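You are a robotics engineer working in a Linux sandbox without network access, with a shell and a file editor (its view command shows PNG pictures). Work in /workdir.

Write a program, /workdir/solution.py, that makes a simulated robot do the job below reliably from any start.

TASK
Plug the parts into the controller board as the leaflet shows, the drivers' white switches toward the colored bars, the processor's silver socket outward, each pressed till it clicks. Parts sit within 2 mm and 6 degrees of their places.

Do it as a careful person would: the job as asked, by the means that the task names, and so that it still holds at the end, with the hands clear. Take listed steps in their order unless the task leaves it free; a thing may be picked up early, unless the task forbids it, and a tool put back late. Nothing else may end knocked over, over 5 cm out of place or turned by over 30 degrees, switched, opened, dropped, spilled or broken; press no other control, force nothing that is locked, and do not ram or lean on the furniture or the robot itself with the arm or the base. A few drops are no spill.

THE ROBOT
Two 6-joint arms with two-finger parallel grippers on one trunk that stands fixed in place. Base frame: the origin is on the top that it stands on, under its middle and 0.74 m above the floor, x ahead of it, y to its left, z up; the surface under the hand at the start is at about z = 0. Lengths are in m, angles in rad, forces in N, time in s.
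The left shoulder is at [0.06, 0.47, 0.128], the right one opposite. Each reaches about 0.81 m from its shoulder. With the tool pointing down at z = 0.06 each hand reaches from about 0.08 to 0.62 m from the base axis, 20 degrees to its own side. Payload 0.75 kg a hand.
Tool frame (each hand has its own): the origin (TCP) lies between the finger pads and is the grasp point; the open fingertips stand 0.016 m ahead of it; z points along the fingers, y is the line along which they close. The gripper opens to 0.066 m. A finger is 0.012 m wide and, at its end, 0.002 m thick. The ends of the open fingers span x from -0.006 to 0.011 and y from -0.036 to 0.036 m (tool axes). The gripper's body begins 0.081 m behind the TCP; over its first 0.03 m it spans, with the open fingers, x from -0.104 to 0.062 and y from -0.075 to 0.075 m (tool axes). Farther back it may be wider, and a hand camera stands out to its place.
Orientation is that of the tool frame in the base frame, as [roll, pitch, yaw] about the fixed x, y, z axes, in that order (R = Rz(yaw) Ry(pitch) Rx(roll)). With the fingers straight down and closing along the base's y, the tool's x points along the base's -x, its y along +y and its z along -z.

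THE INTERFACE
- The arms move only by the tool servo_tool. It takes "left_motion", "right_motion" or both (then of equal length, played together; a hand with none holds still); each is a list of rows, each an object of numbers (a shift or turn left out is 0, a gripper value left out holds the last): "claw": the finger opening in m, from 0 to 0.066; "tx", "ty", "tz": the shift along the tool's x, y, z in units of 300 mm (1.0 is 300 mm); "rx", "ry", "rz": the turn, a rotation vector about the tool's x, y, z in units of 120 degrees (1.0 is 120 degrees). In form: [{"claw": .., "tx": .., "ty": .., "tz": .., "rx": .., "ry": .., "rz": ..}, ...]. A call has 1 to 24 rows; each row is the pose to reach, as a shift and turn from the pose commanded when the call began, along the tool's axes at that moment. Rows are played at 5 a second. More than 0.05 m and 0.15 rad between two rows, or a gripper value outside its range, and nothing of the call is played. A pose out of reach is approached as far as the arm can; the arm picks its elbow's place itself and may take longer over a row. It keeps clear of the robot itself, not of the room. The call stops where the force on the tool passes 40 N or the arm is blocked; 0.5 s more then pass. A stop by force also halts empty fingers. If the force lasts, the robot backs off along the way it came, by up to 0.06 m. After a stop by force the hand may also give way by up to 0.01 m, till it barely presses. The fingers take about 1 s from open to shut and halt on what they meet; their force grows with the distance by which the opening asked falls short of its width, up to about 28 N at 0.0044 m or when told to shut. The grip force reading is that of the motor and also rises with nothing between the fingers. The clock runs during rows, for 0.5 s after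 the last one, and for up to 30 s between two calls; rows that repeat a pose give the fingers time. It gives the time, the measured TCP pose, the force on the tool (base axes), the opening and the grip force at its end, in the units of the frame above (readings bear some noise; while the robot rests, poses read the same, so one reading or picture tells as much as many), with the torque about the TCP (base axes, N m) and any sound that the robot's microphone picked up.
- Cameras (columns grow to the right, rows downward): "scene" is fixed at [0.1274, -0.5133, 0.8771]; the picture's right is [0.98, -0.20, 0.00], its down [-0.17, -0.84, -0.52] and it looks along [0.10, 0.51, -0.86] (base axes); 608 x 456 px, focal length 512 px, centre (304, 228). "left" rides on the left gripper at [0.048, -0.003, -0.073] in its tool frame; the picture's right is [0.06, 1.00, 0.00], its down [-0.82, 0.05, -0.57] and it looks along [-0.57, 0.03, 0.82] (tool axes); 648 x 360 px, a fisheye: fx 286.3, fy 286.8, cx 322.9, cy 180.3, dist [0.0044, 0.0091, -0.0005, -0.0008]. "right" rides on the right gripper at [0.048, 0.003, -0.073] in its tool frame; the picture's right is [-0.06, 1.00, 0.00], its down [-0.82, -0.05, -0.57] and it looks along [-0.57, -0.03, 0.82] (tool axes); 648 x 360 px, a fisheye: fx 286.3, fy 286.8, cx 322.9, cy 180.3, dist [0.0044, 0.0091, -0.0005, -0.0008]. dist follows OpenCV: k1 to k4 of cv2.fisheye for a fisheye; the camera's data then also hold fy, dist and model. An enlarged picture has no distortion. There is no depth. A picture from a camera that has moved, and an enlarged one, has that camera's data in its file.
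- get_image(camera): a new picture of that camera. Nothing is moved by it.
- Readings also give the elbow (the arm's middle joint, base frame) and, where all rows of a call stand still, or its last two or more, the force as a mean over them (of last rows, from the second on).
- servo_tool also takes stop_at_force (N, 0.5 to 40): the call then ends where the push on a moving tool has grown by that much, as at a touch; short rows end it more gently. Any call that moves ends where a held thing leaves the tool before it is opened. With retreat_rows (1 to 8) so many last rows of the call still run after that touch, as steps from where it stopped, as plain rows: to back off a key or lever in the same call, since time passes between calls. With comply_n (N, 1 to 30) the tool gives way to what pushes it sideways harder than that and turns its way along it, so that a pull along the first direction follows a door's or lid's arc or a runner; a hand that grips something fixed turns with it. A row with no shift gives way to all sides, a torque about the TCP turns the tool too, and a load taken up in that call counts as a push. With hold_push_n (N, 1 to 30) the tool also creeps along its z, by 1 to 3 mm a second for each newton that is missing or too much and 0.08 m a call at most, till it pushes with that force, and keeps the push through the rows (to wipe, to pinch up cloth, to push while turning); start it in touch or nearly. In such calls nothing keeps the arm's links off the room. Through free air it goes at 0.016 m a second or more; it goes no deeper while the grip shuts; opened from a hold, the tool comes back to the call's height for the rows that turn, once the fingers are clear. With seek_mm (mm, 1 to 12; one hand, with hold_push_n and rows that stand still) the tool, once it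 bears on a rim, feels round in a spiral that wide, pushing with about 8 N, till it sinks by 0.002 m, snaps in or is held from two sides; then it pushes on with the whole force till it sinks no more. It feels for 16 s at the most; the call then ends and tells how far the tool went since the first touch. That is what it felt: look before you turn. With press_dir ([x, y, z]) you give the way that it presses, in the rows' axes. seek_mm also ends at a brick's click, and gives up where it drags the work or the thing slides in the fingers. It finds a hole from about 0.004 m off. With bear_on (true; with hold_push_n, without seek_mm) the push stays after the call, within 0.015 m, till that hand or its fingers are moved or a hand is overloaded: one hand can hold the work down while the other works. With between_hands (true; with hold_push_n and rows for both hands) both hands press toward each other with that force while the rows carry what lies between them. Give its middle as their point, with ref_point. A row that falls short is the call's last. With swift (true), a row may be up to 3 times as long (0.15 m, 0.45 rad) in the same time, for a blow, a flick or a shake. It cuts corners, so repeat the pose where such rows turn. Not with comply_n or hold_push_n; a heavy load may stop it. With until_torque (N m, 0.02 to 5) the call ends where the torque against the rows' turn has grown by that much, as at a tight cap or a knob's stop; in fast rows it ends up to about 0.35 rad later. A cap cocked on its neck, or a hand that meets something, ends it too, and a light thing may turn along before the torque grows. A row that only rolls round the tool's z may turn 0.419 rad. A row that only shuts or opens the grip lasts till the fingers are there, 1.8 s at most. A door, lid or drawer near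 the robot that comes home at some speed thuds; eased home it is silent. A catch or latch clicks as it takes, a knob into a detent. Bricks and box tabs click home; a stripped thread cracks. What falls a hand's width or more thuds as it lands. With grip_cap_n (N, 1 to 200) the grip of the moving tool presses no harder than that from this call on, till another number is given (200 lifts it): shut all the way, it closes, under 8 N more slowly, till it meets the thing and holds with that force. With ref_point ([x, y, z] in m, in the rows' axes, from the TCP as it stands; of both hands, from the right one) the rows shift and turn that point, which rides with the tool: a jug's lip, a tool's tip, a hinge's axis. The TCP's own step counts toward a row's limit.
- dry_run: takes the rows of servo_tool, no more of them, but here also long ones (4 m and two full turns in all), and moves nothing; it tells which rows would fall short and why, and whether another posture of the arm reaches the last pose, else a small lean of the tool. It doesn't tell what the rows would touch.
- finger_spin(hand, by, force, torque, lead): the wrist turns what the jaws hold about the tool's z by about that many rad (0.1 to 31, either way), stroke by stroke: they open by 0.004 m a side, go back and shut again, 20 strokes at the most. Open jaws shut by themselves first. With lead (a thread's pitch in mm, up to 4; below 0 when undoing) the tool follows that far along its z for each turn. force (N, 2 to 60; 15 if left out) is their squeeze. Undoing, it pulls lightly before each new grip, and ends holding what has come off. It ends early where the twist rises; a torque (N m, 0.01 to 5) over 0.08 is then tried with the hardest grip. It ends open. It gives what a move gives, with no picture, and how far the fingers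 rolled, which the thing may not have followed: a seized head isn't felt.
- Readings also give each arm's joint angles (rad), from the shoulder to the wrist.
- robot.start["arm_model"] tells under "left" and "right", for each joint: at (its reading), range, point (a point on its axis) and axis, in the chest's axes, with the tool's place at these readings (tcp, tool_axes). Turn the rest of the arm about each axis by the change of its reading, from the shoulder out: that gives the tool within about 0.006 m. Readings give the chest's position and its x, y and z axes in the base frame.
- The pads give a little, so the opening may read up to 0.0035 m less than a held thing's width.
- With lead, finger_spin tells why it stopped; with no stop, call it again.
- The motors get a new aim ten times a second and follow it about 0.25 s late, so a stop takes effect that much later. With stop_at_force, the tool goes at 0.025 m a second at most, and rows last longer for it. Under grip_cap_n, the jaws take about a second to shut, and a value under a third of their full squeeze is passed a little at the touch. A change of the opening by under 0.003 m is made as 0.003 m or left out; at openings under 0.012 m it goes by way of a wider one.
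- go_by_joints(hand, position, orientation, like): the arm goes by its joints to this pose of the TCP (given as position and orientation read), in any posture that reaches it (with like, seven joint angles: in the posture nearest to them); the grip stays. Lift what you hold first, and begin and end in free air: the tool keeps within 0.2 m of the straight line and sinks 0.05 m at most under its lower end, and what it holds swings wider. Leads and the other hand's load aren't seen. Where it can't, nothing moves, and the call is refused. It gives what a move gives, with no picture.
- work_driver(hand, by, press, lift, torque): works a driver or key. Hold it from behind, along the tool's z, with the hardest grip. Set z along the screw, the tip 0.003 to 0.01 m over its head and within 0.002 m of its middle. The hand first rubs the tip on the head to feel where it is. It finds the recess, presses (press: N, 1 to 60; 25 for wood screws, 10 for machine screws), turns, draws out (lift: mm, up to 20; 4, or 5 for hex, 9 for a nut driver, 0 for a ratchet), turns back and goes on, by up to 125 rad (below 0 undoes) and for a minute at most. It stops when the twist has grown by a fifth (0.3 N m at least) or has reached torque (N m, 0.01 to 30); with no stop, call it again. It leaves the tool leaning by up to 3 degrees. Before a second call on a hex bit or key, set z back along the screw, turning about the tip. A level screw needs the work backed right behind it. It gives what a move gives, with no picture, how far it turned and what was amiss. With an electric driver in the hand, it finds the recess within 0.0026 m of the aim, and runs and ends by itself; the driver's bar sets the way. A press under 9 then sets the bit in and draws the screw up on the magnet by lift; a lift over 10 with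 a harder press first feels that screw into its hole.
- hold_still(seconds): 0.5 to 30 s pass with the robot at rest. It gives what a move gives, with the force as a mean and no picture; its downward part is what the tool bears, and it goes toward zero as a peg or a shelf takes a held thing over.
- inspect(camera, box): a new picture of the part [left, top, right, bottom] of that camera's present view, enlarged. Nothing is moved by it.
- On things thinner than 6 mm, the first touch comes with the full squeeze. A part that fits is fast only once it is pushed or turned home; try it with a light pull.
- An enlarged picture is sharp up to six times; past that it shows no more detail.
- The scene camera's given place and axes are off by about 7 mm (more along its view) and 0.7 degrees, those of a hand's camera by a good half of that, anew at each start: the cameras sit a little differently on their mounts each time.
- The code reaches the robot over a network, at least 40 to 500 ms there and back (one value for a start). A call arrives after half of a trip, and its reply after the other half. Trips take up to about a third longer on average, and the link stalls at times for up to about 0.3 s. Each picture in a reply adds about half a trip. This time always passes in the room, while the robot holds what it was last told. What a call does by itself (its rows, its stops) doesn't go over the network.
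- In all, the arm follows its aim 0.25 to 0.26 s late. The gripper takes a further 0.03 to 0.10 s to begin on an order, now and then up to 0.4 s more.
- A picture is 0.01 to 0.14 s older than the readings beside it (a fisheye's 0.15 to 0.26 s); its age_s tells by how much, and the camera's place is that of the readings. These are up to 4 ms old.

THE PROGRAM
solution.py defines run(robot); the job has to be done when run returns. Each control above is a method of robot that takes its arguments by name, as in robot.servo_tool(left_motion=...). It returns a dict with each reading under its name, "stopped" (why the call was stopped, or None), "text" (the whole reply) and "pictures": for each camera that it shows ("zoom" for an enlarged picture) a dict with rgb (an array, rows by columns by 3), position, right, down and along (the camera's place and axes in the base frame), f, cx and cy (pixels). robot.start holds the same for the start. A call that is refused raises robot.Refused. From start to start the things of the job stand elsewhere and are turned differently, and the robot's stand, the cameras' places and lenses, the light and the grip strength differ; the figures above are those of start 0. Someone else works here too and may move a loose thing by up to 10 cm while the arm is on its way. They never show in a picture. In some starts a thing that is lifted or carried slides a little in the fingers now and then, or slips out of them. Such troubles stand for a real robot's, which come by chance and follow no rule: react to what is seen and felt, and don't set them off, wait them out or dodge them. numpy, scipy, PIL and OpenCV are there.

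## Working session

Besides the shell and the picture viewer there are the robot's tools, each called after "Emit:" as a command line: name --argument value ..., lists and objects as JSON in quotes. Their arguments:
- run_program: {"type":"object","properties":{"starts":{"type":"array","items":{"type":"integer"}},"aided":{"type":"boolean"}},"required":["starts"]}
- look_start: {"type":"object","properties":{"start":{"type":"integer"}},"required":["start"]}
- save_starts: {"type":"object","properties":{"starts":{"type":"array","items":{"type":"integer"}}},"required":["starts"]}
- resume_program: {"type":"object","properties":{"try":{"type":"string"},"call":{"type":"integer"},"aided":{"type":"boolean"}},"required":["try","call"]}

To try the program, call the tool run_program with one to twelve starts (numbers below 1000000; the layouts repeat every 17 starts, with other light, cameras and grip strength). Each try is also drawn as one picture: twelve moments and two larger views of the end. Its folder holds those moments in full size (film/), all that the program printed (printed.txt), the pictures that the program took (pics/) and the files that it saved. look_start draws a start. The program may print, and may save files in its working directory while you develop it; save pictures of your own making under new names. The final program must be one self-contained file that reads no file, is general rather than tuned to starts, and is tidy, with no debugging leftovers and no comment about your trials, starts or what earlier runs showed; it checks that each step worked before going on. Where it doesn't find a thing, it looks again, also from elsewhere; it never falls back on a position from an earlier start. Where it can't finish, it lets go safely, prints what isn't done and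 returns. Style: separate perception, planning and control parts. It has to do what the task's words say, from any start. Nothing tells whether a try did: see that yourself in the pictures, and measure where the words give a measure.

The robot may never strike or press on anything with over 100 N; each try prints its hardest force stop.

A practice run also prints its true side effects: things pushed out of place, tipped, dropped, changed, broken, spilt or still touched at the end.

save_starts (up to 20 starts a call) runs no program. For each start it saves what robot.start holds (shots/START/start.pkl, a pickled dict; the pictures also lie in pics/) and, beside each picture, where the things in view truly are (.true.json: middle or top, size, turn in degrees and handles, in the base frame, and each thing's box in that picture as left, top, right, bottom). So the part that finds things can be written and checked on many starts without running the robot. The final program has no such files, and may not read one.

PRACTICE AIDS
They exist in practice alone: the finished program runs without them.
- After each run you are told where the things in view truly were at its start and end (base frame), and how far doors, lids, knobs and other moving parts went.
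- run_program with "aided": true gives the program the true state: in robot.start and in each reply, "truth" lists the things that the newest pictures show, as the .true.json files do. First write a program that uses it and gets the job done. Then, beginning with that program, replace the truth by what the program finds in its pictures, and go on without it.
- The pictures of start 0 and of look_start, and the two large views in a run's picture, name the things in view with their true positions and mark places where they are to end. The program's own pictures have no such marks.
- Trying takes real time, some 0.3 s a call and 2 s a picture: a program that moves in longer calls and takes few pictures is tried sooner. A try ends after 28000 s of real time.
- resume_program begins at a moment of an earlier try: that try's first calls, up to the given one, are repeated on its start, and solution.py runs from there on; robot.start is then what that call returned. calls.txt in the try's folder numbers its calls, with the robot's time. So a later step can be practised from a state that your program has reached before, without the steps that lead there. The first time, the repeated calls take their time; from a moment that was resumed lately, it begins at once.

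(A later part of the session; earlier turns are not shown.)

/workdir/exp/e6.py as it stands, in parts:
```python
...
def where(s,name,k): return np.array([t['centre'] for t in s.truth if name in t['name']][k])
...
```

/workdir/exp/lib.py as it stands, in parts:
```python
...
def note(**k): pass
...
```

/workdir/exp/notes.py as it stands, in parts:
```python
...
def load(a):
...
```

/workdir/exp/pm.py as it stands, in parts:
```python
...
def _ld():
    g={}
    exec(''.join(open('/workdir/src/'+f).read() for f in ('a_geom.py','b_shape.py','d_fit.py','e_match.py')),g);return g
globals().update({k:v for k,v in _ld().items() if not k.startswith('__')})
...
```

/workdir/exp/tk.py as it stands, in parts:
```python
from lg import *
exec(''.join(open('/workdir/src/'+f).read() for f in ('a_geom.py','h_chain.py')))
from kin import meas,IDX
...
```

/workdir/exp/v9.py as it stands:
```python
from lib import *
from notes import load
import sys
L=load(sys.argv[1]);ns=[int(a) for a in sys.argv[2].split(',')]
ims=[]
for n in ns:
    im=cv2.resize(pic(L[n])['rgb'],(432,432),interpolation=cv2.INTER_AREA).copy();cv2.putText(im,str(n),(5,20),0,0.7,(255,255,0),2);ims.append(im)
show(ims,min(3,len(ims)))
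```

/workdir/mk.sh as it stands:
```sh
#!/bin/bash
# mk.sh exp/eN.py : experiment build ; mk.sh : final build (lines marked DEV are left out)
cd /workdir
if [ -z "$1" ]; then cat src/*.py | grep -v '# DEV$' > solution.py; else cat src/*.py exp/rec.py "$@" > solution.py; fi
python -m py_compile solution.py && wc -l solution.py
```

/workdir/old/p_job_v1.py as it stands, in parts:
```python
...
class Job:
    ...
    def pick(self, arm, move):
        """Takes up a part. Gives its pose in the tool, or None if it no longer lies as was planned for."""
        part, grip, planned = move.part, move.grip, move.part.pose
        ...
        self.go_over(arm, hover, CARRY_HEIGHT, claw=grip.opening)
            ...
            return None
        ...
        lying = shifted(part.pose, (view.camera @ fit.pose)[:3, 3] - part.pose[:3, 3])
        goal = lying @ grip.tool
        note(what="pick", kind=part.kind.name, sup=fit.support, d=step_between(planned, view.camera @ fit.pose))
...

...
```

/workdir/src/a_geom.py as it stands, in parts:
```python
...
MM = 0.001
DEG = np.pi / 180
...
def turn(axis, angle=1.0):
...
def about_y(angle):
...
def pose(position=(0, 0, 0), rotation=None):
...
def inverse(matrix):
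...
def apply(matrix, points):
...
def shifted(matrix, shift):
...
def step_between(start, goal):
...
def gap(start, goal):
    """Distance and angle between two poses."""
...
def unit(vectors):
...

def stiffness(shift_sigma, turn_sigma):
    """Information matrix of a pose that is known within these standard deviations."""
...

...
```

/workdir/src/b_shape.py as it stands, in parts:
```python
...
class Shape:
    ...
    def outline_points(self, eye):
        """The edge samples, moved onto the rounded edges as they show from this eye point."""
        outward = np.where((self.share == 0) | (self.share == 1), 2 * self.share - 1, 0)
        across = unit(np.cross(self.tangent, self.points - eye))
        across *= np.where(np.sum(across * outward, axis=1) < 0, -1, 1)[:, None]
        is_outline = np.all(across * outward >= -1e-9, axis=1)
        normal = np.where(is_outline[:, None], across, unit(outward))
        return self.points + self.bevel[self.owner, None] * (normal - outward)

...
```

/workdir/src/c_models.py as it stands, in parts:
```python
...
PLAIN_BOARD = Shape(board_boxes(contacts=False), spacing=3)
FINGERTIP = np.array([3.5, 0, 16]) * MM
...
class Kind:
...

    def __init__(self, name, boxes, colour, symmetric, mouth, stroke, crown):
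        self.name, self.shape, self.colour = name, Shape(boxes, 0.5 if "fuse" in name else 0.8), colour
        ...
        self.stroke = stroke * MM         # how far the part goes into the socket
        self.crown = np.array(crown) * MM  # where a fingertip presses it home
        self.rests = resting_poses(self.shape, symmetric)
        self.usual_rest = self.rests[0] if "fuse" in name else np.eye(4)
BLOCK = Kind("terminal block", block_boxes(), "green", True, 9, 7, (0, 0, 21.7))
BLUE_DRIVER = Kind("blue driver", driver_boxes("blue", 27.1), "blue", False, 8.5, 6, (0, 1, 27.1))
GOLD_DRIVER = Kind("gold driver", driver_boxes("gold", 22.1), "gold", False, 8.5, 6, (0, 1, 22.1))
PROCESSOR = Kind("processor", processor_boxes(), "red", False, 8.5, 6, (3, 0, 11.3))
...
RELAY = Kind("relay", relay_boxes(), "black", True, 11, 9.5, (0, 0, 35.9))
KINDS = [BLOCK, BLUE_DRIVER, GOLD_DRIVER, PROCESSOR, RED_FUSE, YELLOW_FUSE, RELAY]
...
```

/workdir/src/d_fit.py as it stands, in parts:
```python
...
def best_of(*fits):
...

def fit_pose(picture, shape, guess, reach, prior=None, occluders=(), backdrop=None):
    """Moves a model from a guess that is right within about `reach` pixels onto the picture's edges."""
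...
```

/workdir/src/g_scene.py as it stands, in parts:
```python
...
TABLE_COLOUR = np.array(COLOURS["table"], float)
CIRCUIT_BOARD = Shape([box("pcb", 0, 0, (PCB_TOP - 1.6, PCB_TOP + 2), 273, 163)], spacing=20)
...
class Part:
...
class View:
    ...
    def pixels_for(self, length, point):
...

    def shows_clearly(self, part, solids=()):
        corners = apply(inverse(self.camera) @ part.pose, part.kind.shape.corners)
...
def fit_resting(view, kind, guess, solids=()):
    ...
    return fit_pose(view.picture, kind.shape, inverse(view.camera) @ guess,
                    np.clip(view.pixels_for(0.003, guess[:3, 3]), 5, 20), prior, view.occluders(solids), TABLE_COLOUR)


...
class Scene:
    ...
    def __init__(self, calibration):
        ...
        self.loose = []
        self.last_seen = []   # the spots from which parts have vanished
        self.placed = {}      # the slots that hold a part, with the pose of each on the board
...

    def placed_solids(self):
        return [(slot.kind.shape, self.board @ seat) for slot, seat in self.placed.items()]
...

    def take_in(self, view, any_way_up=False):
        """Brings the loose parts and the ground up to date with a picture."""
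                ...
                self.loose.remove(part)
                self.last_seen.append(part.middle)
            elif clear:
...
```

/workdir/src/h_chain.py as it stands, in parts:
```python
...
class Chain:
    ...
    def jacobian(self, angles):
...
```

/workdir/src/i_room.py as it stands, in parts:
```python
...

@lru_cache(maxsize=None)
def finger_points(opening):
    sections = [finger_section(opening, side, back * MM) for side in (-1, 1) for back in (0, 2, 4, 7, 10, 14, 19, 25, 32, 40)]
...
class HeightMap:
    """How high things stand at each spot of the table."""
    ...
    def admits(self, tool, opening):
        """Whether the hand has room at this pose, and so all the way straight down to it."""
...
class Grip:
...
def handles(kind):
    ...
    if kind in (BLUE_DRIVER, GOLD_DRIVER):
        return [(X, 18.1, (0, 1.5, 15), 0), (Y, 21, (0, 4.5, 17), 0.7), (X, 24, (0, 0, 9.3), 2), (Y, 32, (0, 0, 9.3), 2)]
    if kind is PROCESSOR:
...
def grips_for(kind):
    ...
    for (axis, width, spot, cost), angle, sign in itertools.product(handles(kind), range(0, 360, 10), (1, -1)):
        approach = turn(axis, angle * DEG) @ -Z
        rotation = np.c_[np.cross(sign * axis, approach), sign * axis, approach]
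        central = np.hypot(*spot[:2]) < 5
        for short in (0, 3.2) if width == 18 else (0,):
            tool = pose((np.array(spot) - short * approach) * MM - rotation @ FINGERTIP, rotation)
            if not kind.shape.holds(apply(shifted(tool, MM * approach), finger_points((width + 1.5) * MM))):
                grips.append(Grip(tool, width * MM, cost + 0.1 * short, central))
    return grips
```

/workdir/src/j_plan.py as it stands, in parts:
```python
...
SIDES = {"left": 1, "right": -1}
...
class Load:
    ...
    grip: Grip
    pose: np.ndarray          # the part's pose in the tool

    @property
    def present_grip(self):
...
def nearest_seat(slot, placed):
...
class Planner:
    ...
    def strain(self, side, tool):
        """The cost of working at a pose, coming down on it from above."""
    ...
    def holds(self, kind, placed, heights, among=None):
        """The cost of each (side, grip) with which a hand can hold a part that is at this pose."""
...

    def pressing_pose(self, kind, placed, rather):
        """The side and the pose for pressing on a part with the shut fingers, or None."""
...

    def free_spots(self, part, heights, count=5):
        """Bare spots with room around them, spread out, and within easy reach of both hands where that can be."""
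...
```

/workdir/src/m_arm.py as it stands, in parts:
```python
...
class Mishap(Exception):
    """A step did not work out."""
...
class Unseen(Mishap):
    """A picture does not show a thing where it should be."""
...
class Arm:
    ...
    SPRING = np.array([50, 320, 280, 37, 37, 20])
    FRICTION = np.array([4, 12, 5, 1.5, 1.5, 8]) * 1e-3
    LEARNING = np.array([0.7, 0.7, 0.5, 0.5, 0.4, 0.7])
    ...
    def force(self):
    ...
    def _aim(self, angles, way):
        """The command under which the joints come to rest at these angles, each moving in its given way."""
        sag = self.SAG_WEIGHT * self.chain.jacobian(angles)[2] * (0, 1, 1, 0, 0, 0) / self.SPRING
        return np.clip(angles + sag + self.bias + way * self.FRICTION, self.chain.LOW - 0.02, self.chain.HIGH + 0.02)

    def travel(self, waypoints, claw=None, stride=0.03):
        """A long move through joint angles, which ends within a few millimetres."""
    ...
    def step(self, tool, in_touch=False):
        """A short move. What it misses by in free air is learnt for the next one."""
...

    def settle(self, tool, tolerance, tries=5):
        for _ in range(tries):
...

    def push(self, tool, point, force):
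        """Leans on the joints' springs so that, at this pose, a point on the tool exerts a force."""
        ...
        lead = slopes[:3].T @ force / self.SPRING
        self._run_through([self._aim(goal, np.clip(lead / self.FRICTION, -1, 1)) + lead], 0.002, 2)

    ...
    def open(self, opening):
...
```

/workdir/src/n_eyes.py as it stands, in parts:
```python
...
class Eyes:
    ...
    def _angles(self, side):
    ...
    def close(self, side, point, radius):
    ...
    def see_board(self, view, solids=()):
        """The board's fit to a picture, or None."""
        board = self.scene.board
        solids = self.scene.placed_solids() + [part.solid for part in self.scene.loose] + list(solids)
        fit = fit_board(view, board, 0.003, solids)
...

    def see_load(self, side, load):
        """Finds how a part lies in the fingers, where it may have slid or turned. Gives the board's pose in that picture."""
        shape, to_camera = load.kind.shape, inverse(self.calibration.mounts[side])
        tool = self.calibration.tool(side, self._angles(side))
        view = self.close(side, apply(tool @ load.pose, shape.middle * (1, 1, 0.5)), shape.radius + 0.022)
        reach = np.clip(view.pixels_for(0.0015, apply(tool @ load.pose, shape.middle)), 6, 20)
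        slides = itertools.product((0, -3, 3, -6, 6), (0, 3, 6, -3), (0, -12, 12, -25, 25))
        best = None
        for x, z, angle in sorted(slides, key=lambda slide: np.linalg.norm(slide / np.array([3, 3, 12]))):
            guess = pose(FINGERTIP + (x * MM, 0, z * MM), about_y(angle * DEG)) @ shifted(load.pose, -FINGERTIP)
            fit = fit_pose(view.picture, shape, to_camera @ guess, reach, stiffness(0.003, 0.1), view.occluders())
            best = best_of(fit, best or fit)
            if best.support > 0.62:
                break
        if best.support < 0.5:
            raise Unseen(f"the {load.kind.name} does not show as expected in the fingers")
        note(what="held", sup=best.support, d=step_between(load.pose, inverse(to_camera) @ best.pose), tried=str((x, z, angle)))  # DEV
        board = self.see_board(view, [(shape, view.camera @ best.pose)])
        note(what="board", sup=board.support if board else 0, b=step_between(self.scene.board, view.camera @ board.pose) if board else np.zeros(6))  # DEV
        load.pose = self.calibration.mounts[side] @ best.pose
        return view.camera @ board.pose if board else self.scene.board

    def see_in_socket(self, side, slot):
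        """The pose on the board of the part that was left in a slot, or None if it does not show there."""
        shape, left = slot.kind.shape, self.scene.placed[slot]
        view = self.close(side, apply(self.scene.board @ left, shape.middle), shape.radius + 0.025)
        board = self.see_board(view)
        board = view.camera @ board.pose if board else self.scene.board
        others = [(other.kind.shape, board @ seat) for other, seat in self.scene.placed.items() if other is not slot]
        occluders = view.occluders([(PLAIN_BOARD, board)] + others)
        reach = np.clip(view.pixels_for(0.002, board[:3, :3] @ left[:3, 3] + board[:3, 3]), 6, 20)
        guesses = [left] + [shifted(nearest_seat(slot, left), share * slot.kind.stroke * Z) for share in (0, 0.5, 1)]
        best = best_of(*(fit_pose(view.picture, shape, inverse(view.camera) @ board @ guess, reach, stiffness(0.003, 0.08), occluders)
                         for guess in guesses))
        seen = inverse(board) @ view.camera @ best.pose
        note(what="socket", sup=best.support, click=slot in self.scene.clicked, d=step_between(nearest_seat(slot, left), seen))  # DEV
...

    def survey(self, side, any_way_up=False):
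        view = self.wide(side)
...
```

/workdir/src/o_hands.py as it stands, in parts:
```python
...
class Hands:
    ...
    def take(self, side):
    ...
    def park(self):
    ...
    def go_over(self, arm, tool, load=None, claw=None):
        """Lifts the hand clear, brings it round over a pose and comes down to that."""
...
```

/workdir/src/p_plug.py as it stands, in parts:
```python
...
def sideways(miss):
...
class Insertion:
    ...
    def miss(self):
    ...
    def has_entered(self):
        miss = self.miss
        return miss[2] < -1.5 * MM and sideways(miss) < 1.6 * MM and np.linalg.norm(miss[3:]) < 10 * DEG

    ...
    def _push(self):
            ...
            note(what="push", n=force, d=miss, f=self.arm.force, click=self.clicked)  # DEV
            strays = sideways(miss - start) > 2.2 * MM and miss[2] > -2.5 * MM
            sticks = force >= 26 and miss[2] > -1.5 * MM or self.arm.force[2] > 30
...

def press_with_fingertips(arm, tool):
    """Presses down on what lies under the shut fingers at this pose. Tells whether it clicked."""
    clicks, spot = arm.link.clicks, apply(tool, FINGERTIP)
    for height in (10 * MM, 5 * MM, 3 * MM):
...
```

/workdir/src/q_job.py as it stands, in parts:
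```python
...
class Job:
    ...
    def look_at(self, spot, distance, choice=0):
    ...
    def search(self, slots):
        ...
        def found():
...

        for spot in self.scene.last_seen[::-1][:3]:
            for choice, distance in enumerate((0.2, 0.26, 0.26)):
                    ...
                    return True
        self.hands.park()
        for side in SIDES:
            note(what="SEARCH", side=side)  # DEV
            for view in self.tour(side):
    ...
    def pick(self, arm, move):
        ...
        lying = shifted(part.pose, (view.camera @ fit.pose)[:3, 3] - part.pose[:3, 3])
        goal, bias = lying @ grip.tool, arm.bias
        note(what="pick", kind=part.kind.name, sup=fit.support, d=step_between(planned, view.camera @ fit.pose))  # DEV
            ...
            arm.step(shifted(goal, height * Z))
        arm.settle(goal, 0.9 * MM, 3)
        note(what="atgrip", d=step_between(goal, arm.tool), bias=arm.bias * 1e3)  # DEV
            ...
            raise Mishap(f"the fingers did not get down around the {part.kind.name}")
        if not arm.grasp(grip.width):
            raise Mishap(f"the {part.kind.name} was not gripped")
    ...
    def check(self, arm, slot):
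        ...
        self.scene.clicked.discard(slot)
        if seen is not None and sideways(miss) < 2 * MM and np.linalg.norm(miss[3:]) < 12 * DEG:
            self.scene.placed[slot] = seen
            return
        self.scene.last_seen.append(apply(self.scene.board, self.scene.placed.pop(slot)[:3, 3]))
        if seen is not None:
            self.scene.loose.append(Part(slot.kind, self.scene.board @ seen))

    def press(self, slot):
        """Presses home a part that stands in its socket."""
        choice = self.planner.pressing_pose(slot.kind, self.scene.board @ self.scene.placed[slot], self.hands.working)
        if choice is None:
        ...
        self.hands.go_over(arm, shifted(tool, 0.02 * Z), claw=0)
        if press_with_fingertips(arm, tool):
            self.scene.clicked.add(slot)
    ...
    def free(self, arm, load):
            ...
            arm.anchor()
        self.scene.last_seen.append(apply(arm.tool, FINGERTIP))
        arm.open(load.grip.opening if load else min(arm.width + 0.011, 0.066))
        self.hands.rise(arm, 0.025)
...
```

View /workdir/tmp/a.png

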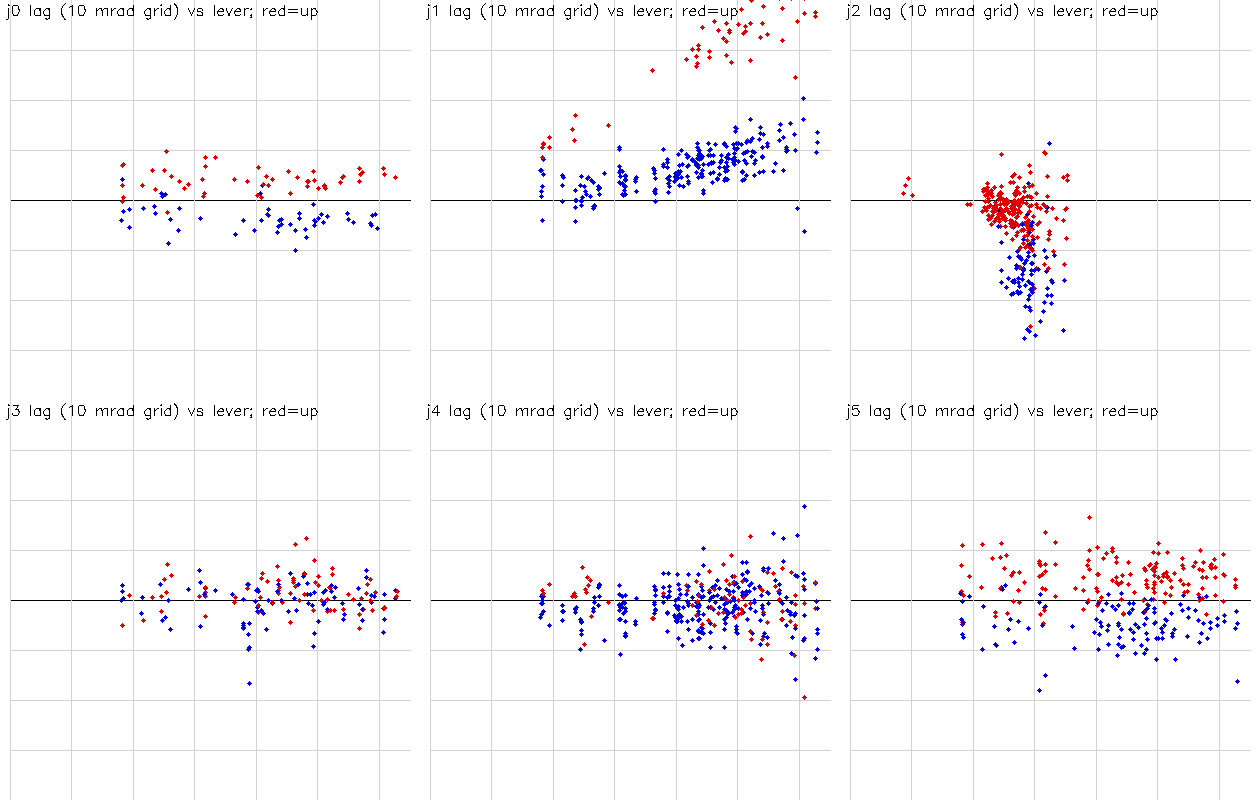

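```bash
cd /workdir/exp && python jt.py 19:5 right 360-388
```

```text
360 8 pos [1.8 -3.0 -10.3] cmd [-72 48 156 233 -196 -205] meas [-69 48 161 231 -195 -205] F [-1 -2 6]
361 8 pos [1.4 -3.2 -10.2] cmd [-72 49 156 229 -194 -205] meas [-68 49 162 228 -194 -203] F [-2 -2 4]
362 8 pos [1.7 -4.0 -10.1] cmd [-72 49 156 226 -194 -205] meas [-68 50 162 222 -193 -198] F [-4 -2 4]
363 8 pos [1.8 -3.9 -11.2] cmd [-71 48 179 220 -196 -212] meas [-69 48 163 226 -196 -204] F [3 2 9]
364 7 pos [1.3 -4.3 -12.6] cmd [-71 36 186 212 -193 -213] meas [-68 49 170 226 -204 -207] F [3 4 12]
365 7 pos [1.2 -6.6 -15.9] cmd [-71 27 197 204 -192 -215] meas [-70 46 175 222 -206 -210] F [5 6 15]
366 8 pos [1.2 -6.9 -16.7] cmd [-75 17 216 200 -197 -225] meas [-70 47 181 223 -214 -218] F [5 7 20]
367 7 pos [1.0 -6.9 -17.3] cmd [-76 7 224 192 -194 -227] meas [-69 47 183 223 -217 -222] F [8 12 25]
368 7 pos [1.2 -8.2 -20.3] cmd [-75 -2 232 183 -191 -228] meas [-69 43 185 216 -220 -223] F [10 12 25]
369 17 pos [1.3 -8.3 -20.0] cmd [-73 62 181 226 -222 -228] meas [-71 43 185 219 -219 -225] F [-4 -2 -4]
371 16 pos [-2.6 -5.4 -6.4] cmd [-9 12 20 26 -23 -19] meas [-13 7 37 26 -22 -18] F [-7 -6 -0]
373 4 pos [-2.7 -2.9 -8.9] cmd [-2 1 6 16 -17 -4] meas [-5 -5 24 13 -17 -3] F [-5 -8 -1]
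374 5 pos [-1.1 -1.0 -11.4] cmd [-0 -4 6 15 -28 -23] meas [-4 -13 20 15 -26 -22] F [-5 -5 -1]
375 6 pos [1.4 0.3 -8.6] cmd [1 20 6 12 -31 2] meas [-4 -11 14 11 -31 -5] F [5 3 -4]
377 8 pos [-1.8 -0.2 -19.4] cmd [-4 -24 6 15 -29 -5] meas [-2 -33 15 15 -26 -6] F [-3 -3 1]
378 8 pos [-0.5 -0.3 -19.4] cmd [-4 -24 6 8 -32 -5] meas [-1 -32 15 8 -32 -6] F [-4 -3 1]
379 9 pos [-0.3 -0.6 -20.7] cmd [-1 -29 37 7 -48 -11] meas [-1 -28 26 6 -48 -5] F [0 1 6]
380 7 pos [-0.3 -0.8 -21.1] cmd [-2 -40 44 3 -47 -12] meas [-1 -27 31 7 -54 -16] F [2 3 14]
381 6 pos [-0.4 -0.8 -21.2] cmd [-2 -50 51 -2 -45 -13] meas [-1 -27 32 8 -55 -16] F [-1 1 17]
382 6 pos [-0.4 -0.7 -21.2] cmd [-2 -59 58 -7 -41 -13] meas [-0 -26 33 6 -57 -14] F [5 5 21]
383 6 pos [-0.5 -0.8 -21.5] cmd [-2 -68 64 -11 -37 -12] meas [1 -27 31 2 -55 -11] F [1 3 25]
384 6 pos [-0.5 -0.8 -21.6] cmd [-2 -78 72 -16 -35 -13] meas [1 -27 31 2 -55 -11] F [-1 0 28]
385 16 pos [0.0 -0.6 -21.2] cmd [2 -8 23 5 -55 -11] meas [1 -28 28 1 -53 -10] F [1 3 -1]
387 3 pos [0.6 -0.1 -20.9] cmd [2 -8 23 5 -55 -11] meas [1 -27 30 2 -59 -11] F [4 3 1]
388 6 pos [0.0 0.0 0.0] cmd [5 34 -14 -1 1 7] meas [0 0 0 0 0 0] F [2 1 -4]
[0.73 0.92 1.29 0.22 1.10 2.26]
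```

```bash
cd /workdir && cat > exp/ed.py <<'EOF'
def sub(path, a, b):
    path='/workdir/src/'+path
    s=open(path).read(); assert s.count(a)==1, (path,a,s.count(a)); open(path,'w').write(s.replace(a,b))
def between(path, a, b, new):
    """replace from the start of a up to (not including) b; b None = end of file"""
    path='/workdir/src/'+path
    s=open(path).read(); assert s.count(a)==1,(path,a,s.count(a)); i=s.index(a); k=s.index(b,i+1) if b else len(s)
    open(path,'w').write(s[:i]+new+s[k:])
EOF
cd exp && python - <<'EOF'
from ed import *
# arm model
between('m_arm.py','    FRICTION = np.array','    FINE =','''    WEIGHT = np.array([0, 13, 8, 0, 0, 0])            # what each spring bears, as a weight at the tool
    FRICTION = np.array([4, 0, 0, 1, 1, 5]) * 1e-3    # as the lag that it causes
    GEAR_FRICTION = np.array([0, 0.58, 0.85, 0, 0, 0])  # as a share of the sag
    LEARNING = np.array([0.5, 0.5, 0.4, 0.4, 0.4, 0.5])
    STILL = np.array([0.3, 0.2, 1.5, 2, 2, 3]) * 1e-3
''')
between('m_arm.py','        sag = self.SAG_WEIGHT','    def travel','''        sag = self.WEIGHT * self.chain.jacobian(angles)[2] / self.SPRING
        friction = self.FRICTION + self.GEAR_FRICTION * np.abs(sag)
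        return np.clip(angles + sag + self.bias + way * friction, self.chain.LOW - 0.02, self.chain.HIGH + 0.02)

''')
sub('m_arm.py','np.clip(lead / self.FRICTION, -1, 1)','np.clip(lead / 0.006, -1, 1)')
between('m_arm.py','    def settle','    def push','''    def settle(self, tool):
        """Steps toward a pose until the tool is close to it. Tells whether it got there."""
        bias = self.bias
        for tolerance in (0.9, 1.0, 1.3, 1.6, 2.0, 2.8):
            self.step(tool)
            if gap(self.tool, tool)[0] < tolerance * MM:
                return True
        self.bias = bias
        return False

''')
# kinds: crown moves to the planning part
sub('c_models.py',', stroke, crown):',', stroke):')
sub('c_models.py','''        self.crown = np.array(crown) * MM  # where a fingertip presses it home
''','')
import re
s=open('../src/c_models.py').read();s=re.sub(r'(= Kind\(.*), \([^()]*\)\)\n',r'\1)\n',s);open('../src/c_models.py','w').write(s)
sub('i_room.py','(Y, 21, (0, 4.5, 17), 0.7)','(Y, 21, (0, 4.5, 18), 2.5)')
sub('i_room.py','''@lru_cache(maxsize=None)
def grips_for(kind):''','''def crowns(kind):
    """Places for both fingertips to press on, given as the handles are."""
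    top = kind.shape.high[:, 2].max() / MM
    if kind is PROCESSOR:
        return [(X, 16, (10, 0, 11.3), 0), (Y, 7, (4, 0, 11.3), 1)]
    if kind in (BLUE_DRIVER, GOLD_DRIVER):
        return [(Y, 10, (0, 2, top), 0), (X, 10, (0, 1, top), 0.3)]
    return [(X, 11, (0, 0, top), 0), (Y, {BLOCK: 7, RELAY: 11}.get(kind, 0), (0, 0, top), 0.5)]


def tool_on(spot, axis, angle):
    """The tool's pose with its fingertips at a spot (mm), closing along an axis and turned about that from pointing down."""
    approach = turn(axis, angle * DEG) @ -Z
    rotation = np.c_[np.cross(axis, approach), axis, approach]
    return pose(np.array(spot) * MM - rotation @ FINGERTIP, rotation)


def presses_for(kind):
    return [Grip(tool_on(spot, sign * axis, angle), width * MM, cost, True) for (axis, width, spot, cost), angle, sign
            in itertools.product(crowns(kind), range(-30, 31, 10), (1, -1))]


@lru_cache(maxsize=None)
def grips_for(kind):''')
between('i_room.py','''        approach = turn(axis, angle * DEG) @ -Z
        rotation = np.c_[np.cross(sign''',None,'''        for short in (0, 3.2) if width == 18 else (0,):
            tool = tool_on(spot, sign * axis, angle) @ pose(-short * MM * Z)
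            if not kind.shape.holds(apply(tool @ pose(MM * Z), finger_points((width + 1.5) * MM))):
                grips.append(Grip(tool, width * MM, cost + 0.1 * short, np.hypot(*spot[:2]) < 5))
    return grips
''')
sub('i_room.py','scene.placed_solids() + [part.solid','scene.placed_solids(without) + [part.solid')
between('g_scene.py','    def placed_solids','    def take_in','''    def placed_solids(self, without=None):
        return [(slot.kind.shape, self.board @ seat) for slot, seat in self.placed.items() if slot is not without]

    def solids(self, without=None):
        return ([(CIRCUIT_BOARD, self.board)] + self.placed_solids()
                + [part.solid for part in self.loose if part is not without])

''')
sub('g_scene.py','self.last_seen = []   # the spots from which parts have vanished','self.lost = []        # the parts that have vanished, as they were last seen')
sub('g_scene.py','self.last_seen.append(part.middle)','self.lost.append(part)')
between('j_plan.py','    def pressing_pose','    def free_spots','''    def pressing_pose(self, slot, rather):
        """The side, the pose and the opening for pressing straight down on the part that stands in a slot, or None."""
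        placed, heights, options = self.scene.placed[slot], HeightMap(self.scene, slot), []
        for side, press in itertools.product(SIDES, presses_for(slot.kind)):
            tips = apply(placed @ press.tool, FINGERTIP + np.outer((-1, 1), press.width / 2 * Y))
            rotation = nearest_seat(slot, placed)[:3, :3] @ press.tool[:3, :3]
            tool = self.scene.board @ pose(np.r_[tips.mean(axis=0)[:2], tips[:, 2].max()] - rotation @ FINGERTIP, rotation)
            cost = self.strain(side, tool) + press.cost + (side != rather)
            if cost < np.inf and heights.admits(shifted(tool, -slot.kind.stroke / 2 * Z), press.width):
                options.append((cost, side, tool, press.width))
        return min(options, key=lambda option: option[0])[1:] if options else None

''')
sub('j_plan.py',"""    pose: np.ndarray          # the part's pose in the tool
""","""    pose: np.ndarray          # the part's pose in the tool
    support: float = 0.72     # how well its last picture bore it out
""")
sub('d_fit.py','''def fit_pose(''','''def first_good(fits, enough):
    """The first of these fits that is good enough, or else the best."""
    best = None
    for fit in fits:
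        best = best_of(fit, best or fit)
        if best.support > enough:
            break
    return best


def fit_pose(''')
between('n_eyes.py','    def see_load','    def survey','''    def see_load(self, side, load):
        """Finds how a part lies in the fingers, where it may have slid or turned. Gives the board's pose in that picture."""
        shape, to_camera = load.kind.shape, inverse(self.calibration.mounts[side])
        placed = self.calibration.tool(side, self._angles(side)) @ load.pose
        view = self.close(side, apply(placed, shape.middle * (1, 1, 0.5)), shape.radius + 0.022)
        guesses = (pose(FINGERTIP + np.array([x, 0, z]) * 3 * MM, about_y(tilt * 12 * DEG)) @ shifted(load.pose, -FINGERTIP)
                   for x, z, tilt in outward(3, 2, 2))
        reach = view.reach_for(1.5 * MM, placed[:3, 3])
        fit = first_good((fit_pose(view.picture, shape, to_camera @ guess, reach, stiffness(0.003, 0.1), view.occluders())
                          for guess in guesses), max(0.65, load.support - 0.05))
        note(what="held", sup=fit.support, d=step_between(load.pose, inverse(to_camera) @ fit.pose))  # DEV
        if fit.support < 0.5:
            raise Unseen(f"the {load.kind.name} does not show as expected in the fingers")
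        board = self.see_board(view, [(shape, view.camera @ fit.pose)])
        note(what="board", sup=board.support if board else 0, b=step_between(self.scene.board, view.camera @ board.pose) if board else np.zeros(6))  # DEV
        load.pose, load.support = self.calibration.mounts[side] @ fit.pose, fit.support
        return view.camera @ board.pose if board else self.scene.board

    def see_in_socket(self, side, slot):
        """The pose on the board of the part that was left in a slot, or None if it does not show there."""
        shape, left = slot.kind.shape, self.scene.placed[slot]
        view = self.close(side, apply(self.scene.board @ left, shape.middle), shape.radius + 0.025)
        board = self.see_board(view)
        board = view.camera @ board.pose if board else self.scene.board
        occluders = view.occluders([(PLAIN_BOARD, board)] + self.scene.placed_solids(without=slot))
        halfway = shifted(nearest_seat(slot, left), slot.kind.stroke / 2 * Z)
        guesses = [left] + [shifted(halfway, np.array(steps) * 3 * MM) for steps in outward(2, 2, 1)]
        reach = view.reach_for(2 * MM, apply(board, left[:3, 3]))
        fit = first_good((fit_pose(view.picture, shape, inverse(view.camera) @ board @ guess, reach, stiffness(0.003, 0.1), occluders)
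                          for guess in guesses), 0.62 if slot in self.scene.clicked else 0.75)
        seen = inverse(board) @ view.camera @ fit.pose
        note(what="socket", sup=fit.support, click=slot in self.scene.clicked, d=step_between(nearest_seat(slot, left), seen))  # DEV
        return seen if fit.support > 0.55 else None

''')
sub('a_geom.py','''def stiffness(''','''def outward(*counts):
    """The whole-numbered points within these counts of the origin, the nearest first."""
    return sorted(itertools.product(*(range(-count, count + 1) for count in counts)), key=np.linalg.norm)


def stiffness(''')
sub('b_shape.py','''        outward = np.where(''','''        out = np.where(''')
s=open('../src/b_shape.py').read();s=s.replace('across * outward','across * out').replace('unit(outward)','unit(out)').replace('normal - outward','normal - out');open('../src/b_shape.py','w').write(s)
sub('g_scene.py','''    def shows_clearly(''','''    def reach_for(self, length, point):
        """How far, in pixels, to seek edges that may be off by this length."""
        return np.clip(self.pixels_for(length, point), 6, 20)

    def shows_clearly(''')
sub('g_scene.py','''guess,
                    np.clip(view.pixels_for(0.003, guess[:3, 3]), 5, 20), prior, view.occluders(solids), TABLE_COLOUR)''','''guess, view.reach_for(3 * MM, guess[:3, 3]),
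                    prior, view.occluders(solids), TABLE_COLOUR)''')
# insertion
sub('p_plug.py','miss[2] < -1.5 * MM and sideways(miss) < 1.6 * MM and np.linalg.norm(miss[3:]) < 10 * DEG','miss[2] < -1.2 * MM and sideways(miss) < 2 * MM and np.linalg.norm(miss[3:]) < 14 * DEG')
between('p_plug.py','            strays =','\n\ndef press_with','''            strays = sideways(miss - start) > 1.8 * MM
            sticks = force >= 26 and miss[2] > -1.5 * MM or self.arm.force[2] > 30
            if self.clicked or strays or sticks or miss[2] < -(stroke + 2.5 * MM if self.load.grip.central else stroke / 2):
                return
''')
sub('p_plug.py','what lies under the shut fingers','what lies under the fingertips')
# job
q='q_job.py'
between(q,'        for spot in self.scene.last_seen','        self.hands.park()\n        for side in SIDES:\n            note','''        for part in [part for part in self.scene.lost if any(part.kind is slot.kind for slot in slots)][::-1][:3]:
            for choice, distance in enumerate((0.2, 0.26, 0.26)):
                note(what="SEARCH", at=part.middle * 1e3)  # DEV
                self.look_at(part.middle * (1, 1, 0), distance, choice)
                if found():
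                    self.scene.lost.remove(part)
                    return True
''')
between(q,'        arm.settle(goal, 0.9','        if not arm.grasp','''        if not arm.settle(goal):
            raise Mishap(f"the fingers did not get down around the {part.kind.name}")
        note(what="atgrip", d=step_between(goal, arm.tool), bias=arm.bias * 1e3)  # DEV
''')
sub(q,'goal, bias = lying @ grip.tool, arm.bias','goal = lying @ grip.tool')
sub(q,'''        self.scene.last_seen.append(apply(self.scene.board, self.scene.placed.pop(slot)[:3, 3]))
        if seen is not None:
            self.scene.loose.append(Part(slot.kind, self.scene.board @ seen))''','''        left = self.scene.placed.pop(slot)
        (self.scene.lost if seen is None else self.scene.loose).append(Part(slot.kind, self.scene.board @ (left if seen is None else seen)))''')
sub(q,'np.linalg.norm(miss[3:]) < 12 * DEG','np.linalg.norm(miss[3:]) < 15 * DEG')
sub(q,'sideways(miss) < 2 * MM and','sideways(miss) < 2.5 * MM and')
between(q,'        choice = self.planner.pressing_pose','        if press_with','''        choice = self.planner.pressing_pose(slot, self.hands.working)
        if choice is None:
            raise Mishap(f"no hand can press on the {slot.kind.name} in {slot.name}")
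        side, tool, opening = choice
        arm = self.hands.take(side)
        self.hands.go_over(arm, shifted(tool, 0.02 * Z), claw=opening)
''')
sub(q,'''        self.scene.last_seen.append(apply(arm.tool, FINGERTIP))
''','''        if load and not any(np.linalg.norm(part.middle - apply(arm.tool, FINGERTIP)) < 0.02 for part in self.scene.loose):
            self.scene.lost.append(Part(load.kind, arm.tool @ load.pose))
''')
EOF
cd .. && grep -n "Kind(" src/c_models.py | head -3; ./mk.sh exp/main.py; cd exp; python - <<'EOF'
from lib import *
for k in KINDS: print(k.name,len(grips_for(k)),len(presses_for(k)),len(k.rests))
EOF
```

```text
123:BLOCK = Kind("terminal block", block_boxes(), "green", True, 9, 7)
124:BLUE_DRIVER = Kind("blue driver", driver_boxes("blue", 27.1), "blue", False, 8.5, 6)
125:GOLD_DRIVER = Kind("gold driver", driver_boxes("gold", 22.1), "gold", False, 8.5, 6)
2099 solution.py
terminal block 144 28 4
blue driver 194 28 7
gold driver 194 28 7
processor 136 28 6
red fuse 216 28 3
yellow fuse 216 28 3
relay 144 28 4
```

Emit:
run_program --starts '[101,102,103,104]' --aided true

```text
start 101: the program ran to its end; ended at 1345 s after 504 calls; force stops 0; side effects: none; picture: runs/020_start101/film.png
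truly, at the start (base frame, m): blue stepper driver middle [0.147, 0.101, 0.014], turned 122.0 degrees; green terminal block middle [0.329, -0.165, 0.011], turned 78.0 degrees; blue stepper driver middle [0.244, 0.319, 0.014], turned -179.0 degrees; green terminal block middle [0.255, -0.197, 0.011], turned 94.0 degrees; blue stepper driver middle [0.433, 0.341, 0.014], turned 18.0 degrees; green terminal block middle [0.255, -0.16, 0.011], turned -90.0 degrees; gold stepper driver middle [0.322, 0.29, 0.011], turned -160.0 degrees; green terminal block middle [0.472, 0.095, 0.011], turned -129.0 degrees; gold stepper driver middle [0.139, 0.211, 0.011], turned 85.0 degrees; green terminal block middle [0.24, -0.259, 0.011], turned -51.0 degrees; gold stepper driver middle [0.465, -0.017, 0.011], turned -14.0 degrees; green terminal block middle [0.237, -0.03, 0.011], turned 91.0 degrees; red processor module middle [0.094, 0.021, 0.012], turned -97.0 degrees; black relay middle [0.214, 0.171, 0.018], turned -31.0 degrees; red fuse middle [0.493, -0.227, 0.002], turned 167.0 degrees; yellow fuse middle [0.471, -0.129, 0.002], turned -151.0 degrees
truly, at the end (base frame, m): blue stepper driver middle [0.343, 0.165, 0.028], turned -90.0 degrees; green terminal block middle [0.393, -0.045, 0.025], turned -90.0 degrees; blue stepper driver middle [0.343, 0.123, 0.028], turned -90.0 degrees; green terminal block middle [0.393, 0.039, 0.025], turned -90.0 degrees; blue stepper driver middle [0.343, 0.081, 0.028], turned -90.0 degrees; green terminal block middle [0.393, -0.003, 0.025], turned 90.0 degrees; gold stepper driver middle [0.343, 0.039, 0.026], turned -90.0 degrees; green terminal block middle [0.393, 0.123, 0.025], turned -90.0 degrees; gold stepper driver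 middle [0.343, -0.003, 0.026], turned -90.0 degrees; green terminal block middle [0.393, 0.081, 0.025], turned 90.0 degrees; gold stepper driver middle [0.343, -0.045, 0.026], turned -90.0 degrees; green terminal block middle [0.393, 0.165, 0.025], turned 90.0 degrees; red processor module middle [0.287, 0.14, 0.027], turned -90.0 degrees; black relay middle [0.287, -0.04, 0.032], turned -90.0 degrees; red fuse middle [0.287, 0.059, 0.025], turned 90.0 degrees; yellow fuse middle [0.287, 0.015, 0.025], turned 90.0 degrees
All parts are plugged in and have clicked.

start 102: the program ran to its end; ended at 1218 s after 530 calls; force stops 0; side effects: none; picture: runs/020_start102/film.png
truly, at the start (base frame, m): blue stepper driver middle [0.177, 0.037, 0.014], turned -37.0 degrees; green terminal block middle [0.13, -0.011, 0.011], turned 89.0 degrees; blue stepper driver middle [0.312, 0.229, 0.014], turned 87.0 degrees; green terminal block middle [0.482, -0.233, 0.011], turned -138.0 degrees; blue stepper driver middle [0.23, 0.151, 0.014], turned -18.0 degrees; green terminal block middle [0.151, -0.248, 0.011], turned 167.0 degrees; gold stepper driver middle [0.425, 0.333, 0.011], turned 132.0 degrees; green terminal block middle [0.534, -0.211, 0.011], turned -41.0 degrees; gold stepper driver middle [0.118, 0.126, 0.011], turned -174.0 degrees; green terminal block middle [0.531, -0.007, 0.011], turned -9.0 degrees; gold stepper driver middle [0.52, 0.06, 0.011], turned 157.0 degrees; green terminal block middle [0.292, -0.286, 0.011], turned 90.0 degrees; red processor module middle [0.108, -0.1, 0.012], turned 87.0 degrees; black relay middle [0.472, -0.281, 0.018], turned -96.0 degrees; red fuse middle [0.408, 0.165, 0.002], turned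 14.0 degrees; yellow fuse middle [0.505, -0.129, 0.002], turned 49.0 degrees
truly, at the end (base frame, m): blue stepper driver middle [0.393, 0.065, 0.029], turned -90.0 degrees; green terminal block middle [0.443, -0.145, 0.025], turned -90.0 degrees; blue stepper driver middle [0.393, -0.019, 0.028], turned -90.0 degrees; green terminal block middle [0.443, -0.061, 0.025], turned 90.0 degrees; blue stepper driver middle [0.393, 0.023, 0.028], turned -90.0 degrees; green terminal block middle [0.443, -0.019, 0.025], turned 91.0 degrees; gold stepper driver middle [0.393, -0.145, 0.026], turned -90.0 degrees; green terminal block middle [0.443, 0.023, 0.025], turned 90.0 degrees; gold stepper driver middle [0.393, -0.103, 0.026], turned -89.0 degrees; green terminal block middle [0.443, 0.065, 0.025], turned -90.0 degrees; gold stepper driver middle [0.393, -0.061, 0.026], turned -90.0 degrees; green terminal block middle [0.443, -0.103, 0.025], turned -90.0 degrees; red processor module middle [0.337, 0.04, 0.027], turned -90.0 degrees; black relay middle [0.337, -0.14, 0.032], turned 90.0 degrees; red fuse middle [0.337, -0.04, 0.024], turned 90.0 degrees; yellow fuse middle [0.337, -0.084, 0.024], turned 90.0 degrees
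All parts are plugged in and have clicked.

start 103: the program ran to its end; ended at 1288 s after 576 calls; force stops 1, the hardest at 40 N; side effects: none; picture: runs/020_start103/film.png
truly, at the start (base frame, m): blue stepper driver middle [0.552, 0.285, 0.014], turned 62.0 degrees; green terminal block middle [0.138, -0.176, 0.011], turned -37.0 degrees; blue stepper driver middle [0.217, 0.282, 0.014], turned 104.0 degrees; green terminal block middle [0.504, -0.119, 0.011], turned -42.0 degrees; blue stepper driver middle [0.412, 0.183, 0.014], turned 7.0 degrees; green terminal block middle [0.245, -0.012, 0.011], turned 111.0 degrees; gold stepper driver middle [0.36, 0.201, 0.011], turned 76.0 degrees; green terminal block middle [0.272, -0.295, 0.011], turned -102.0 degrees; gold stepper driver middle [0.255, 0.139, 0.011], turned 83.0 degrees; green terminal block middle [0.344, -0.334, 0.011], turned -117.0 degrees; gold stepper driver middle [0.125, 0.07, 0.011], turned 153.0 degrees; green terminal block middle [0.357, -0.239, 0.011], turned -170.0 degrees; red processor module middle [0.263, 0.049, 0.012], turned 13.0 degrees; black relay middle [0.258, -0.201, 0.018], turned 66.0 degrees; red fuse middle [0.566, -0.293, 0.002], turned 31.0 degrees; yellow fuse middle [0.117, -0.107, 0.002], turned -142.0 degrees
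truly, at the end (base frame, m): blue stepper driver middle [0.393, -0.019, 0.029], turned -90.0 degrees; green terminal block middle [0.443, -0.061, 0.025], turned 90.0 degrees; blue stepper driver middle [0.393, 0.023, 0.028], turned -90.0 degrees; green terminal block middle [0.443, 0.023, 0.025], turned 90.0 degrees; blue stepper driver middle [0.393, 0.065, 0.029], turned -90.0 degrees; green terminal block middle [0.443, 0.065, 0.025], turned -90.0 degrees; gold stepper driver middle [0.393, -0.145, 0.026], turned -90.0 degrees; green terminal block middle [0.443, -0.019, 0.025], turned 90.0 degrees; gold stepper driver middle [0.393, -0.061, 0.026], turned -90.0 degrees; green terminal block middle [0.443, -0.103, 0.025], turned 90.0 degrees; gold stepper driver middle [0.393, -0.103, 0.026], turned -90.0 degrees; green terminal block middle [0.443, -0.145, 0.025], turned 90.0 degrees; red processor module middle [0.337, 0.04, 0.027], turned -90.0 degrees; black relay middle [0.337, -0.14, 0.033], turned 90.0 degrees; red fuse middle [0.337, -0.04, 0.024], turned 90.0 degrees; yellow fuse middle [0.359, -0.171, 0.015], turned 102.0 degrees
Trying again: the part slipped out of the fingers.
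Not done: yellow fuse in 20 A

start 104: the program ran to its end; ended at 951 s after 472 calls; force stops 0; side effects: none; picture: runs/020_start104/film.png
truly, at the start (base frame, m): blue stepper driver middle [0.475, 0.295, 0.014], turned -124.0 degrees; green terminal block middle [0.364, -0.186, 0.011], turned -124.0 degrees; blue stepper driver middle [0.545, 0.357, 0.014], turned -21.0 degrees; green terminal block middle [0.46, -0.085, 0.011], turned -120.0 degrees; blue stepper driver middle [0.098, 0.064, 0.014], turned -60.0 degrees; green terminal block middle [0.149, -0.206, 0.011], turned -41.0 degrees; gold stepper driver middle [0.408, 0.279, 0.011], turned -66.0 degrees; green terminal block middle [0.357, -0.231, 0.011], turned 98.0 degrees; gold stepper driver middle [0.341, 0.314, 0.011], turned -29.0 degrees; green terminal block middle [0.57, -0.257, 0.011], turned 159.0 degrees; gold stepper driver middle [0.198, 0.108, 0.011], turned -103.0 degrees; green terminal block middle [0.526, -0.265, 0.011], turned -119.0 degrees; red processor module middle [0.169, 0.293, 0.012], turned 88.0 degrees; black relay middle [0.267, -0.23, 0.018], turned 171.0 degrees; red fuse middle [0.129, -0.038, 0.002], turned 102.0 degrees; yellow fuse middle [0.23, 0.227, 0.002], turned 54.0 degrees
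truly, at the end (base frame, m): blue stepper driver middle [0.343, 0.031, 0.028], turned -90.0 degrees; green terminal block middle [0.393, -0.095, 0.025], turned 90.0 degrees; blue stepper driver middle [0.343, 0.073, 0.028], turned -90.0 degrees; green terminal block middle [0.393, 0.073, 0.025], turned -90.0 degrees; blue stepper driver middle [0.343, 0.115, 0.028], turned -90.0 degrees; green terminal block middle [0.393, -0.011, 0.025], turned 90.0 degrees; gold stepper driver middle [0.343, -0.011, 0.026], turned -90.0 degrees; green terminal block middle [0.393, -0.053, 0.025], turned -90.0 degrees; gold stepper driver middle [0.343, -0.053, 0.026], turned -90.0 degrees; green terminal block middle [0.393, 0.115, 0.025], turned 90.0 degrees; gold stepper driver middle [0.343, -0.095, 0.026], turned -90.0 degrees; green terminal block middle [0.393, 0.031, 0.025], turned -90.0 degrees; red processor module middle [0.287, 0.09, 0.027], turned -90.0 degrees; black relay middle [0.287, -0.09, 0.032], turned -90.0 degrees; red fuse middle [0.287, 0.01, 0.024], turned 91.0 degrees; yellow fuse middle [0.287, -0.033, 0.024], turned 91.0 degrees
All parts are plugged in and have clicked.
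```

```bash
cd /workdir; python exp/notes.py 20:103 MOVE,MISHAP,SEARCH,BOARDMOVED,socket | cut -c1-150 | tail -32; python - <<'EOF'
import sys;sys.path.insert(0,'/workdir/exp')
from notes import *
L=load('20:103')
for e in L:
    if e.get('stopped') or (e.get('heard') and e['heard']!='snap'): print(e['n'],e['call'],e.get('heard'),e.get('stopped'),e['time_s'],e['left_position'],e['right_position'],e['left_width'],e['right_width'],e['left_force'],e['right_force'],e['text'][:300])
EOF
```

```text
199 socket  sup=0.933 click=True [-1.1 0.1 0.3][0.1 2.9 -0.3]
199 MOVE MOTOR 2 kind=blue driver side=left at=[410 188 14] w=18.1 tilt=0
203 MOVE J1 kind=blue driver side=left at=[412 187 14] w=18.1 tilt=0
225 socket  sup=0.632 click=True [0.1 -0.3 -0.2][-0.5 -0.0 0.0]
225 MOVE J1 kind=blue driver side=left at=[215 284 14] w=18.1 tilt=0
250 socket  sup=0.705 click=True [-0.0 -0.1 -0.3][-0.0 0.2 0.1]
250 MOVE J2 kind=blue driver side=left at=[551 289 14] w=18.1 tilt=10
278 socket  sup=0.72 click=True [-0.0 -0.3 0.1][-0.3 -0.2 0.1]
278 MOVE J3 kind=gold driver side=right at=[125 71 11] w=18.1 tilt=0
303 socket  sup=0.751 click=True [0.1 0.1 -0.3][0.3 -0.3 -0.0]
303 MOVE J5 kind=gold driver side=left at=[360 204 11] w=18.1 tilt=0
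320 MOVE table kind=gold driver side=right at=[164 -1 11] w=18.1 tilt=0
351 socket  sup=0.807 click=True [-0.0 -0.1 -0.3][-0.1 0.2 -0.1]
351 MOVE J6 kind=gold driver side=left at=[255 141 11] w=18.1 tilt=0
366 MOVE table kind=gold driver side=right at=[120 -0 11] w=18.1 tilt=0
394 socket  sup=0.741 click=True [0.1 -0.2 -0.2][-0.2 -0.2 0.0]
394 MOVE J4 kind=processor side=left at=[264 52 12] w=15.9 tilt=0
425 socket  sup=0.821 click=False [0.1 -0.2 4.2][0.3 -5.5 -0.6]
438 socket  sup=0.672 click=True [0.1 0.0 0.1][-0.8 0.3 -0.3]
438 MOVE the processor's socket kind=red fuse side=right at=[568 -287 2] w=18 tilt=50
463 socket  sup=0.783 click=True [-0.0 -0.1 -0.0][0.1 -0.1 -0.1]
463 MOVE 10 A kind=yellow fuse side=right at=[119 -106 2] w=18 tilt=1.67
479 MOVE table kind=yellow fuse side=right at=[119 1 2] w=18 tilt=40
503   << None stopped in row 8 (right hand): the force on the tool passed its limit at 40 N (the readings are from after the stop); the commanded pose
503 MISHAP  text=the part slipped out of the fingers
506 SEARCH  at=[331 -87 9]
510 SEARCH  at=[331 -87 9]
512 SEARCH  at=[331 -87 9]
516 SEARCH  side=left
534 SEARCH  side=right
552 MOVE 20 A kind=relay side=right at=[261 -198 18] w=25.8 tilt=0
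575 socket  sup=0.768 click=True [1.5 0.1 0.6][-0.1 -2.2 0.3]
503 servo_tool None stopped in row 8 (right hand): the force on the tool passed its limit at 40 N (the readings are from after the stop); the commanded pose is now the measured one 1060.7 [0.3031, 0.4693, 0.2215] [0.3195, -0.0929, 0.0279] 0.0499 0.0 [-0.2, -0.7, -0.3] [-4.3, -4.6, 4.9] time_s: 1060.7
left_position: [0.3031, 0.4693, 0.2215]
left_orientation: [3.133, 0.016, 3.101]
left_force: [-0.2, -0.7, -0.3]
left_mean force: [-0.09, -0.11, -0.17]
left_torque: [-0.01, 0.02, -0.02]
left_width: 0.0499
left_finger_force: 0.2
left_joint angles: [0.01, -0.393, 0.0, 1.986, -0.009, 1.534
```

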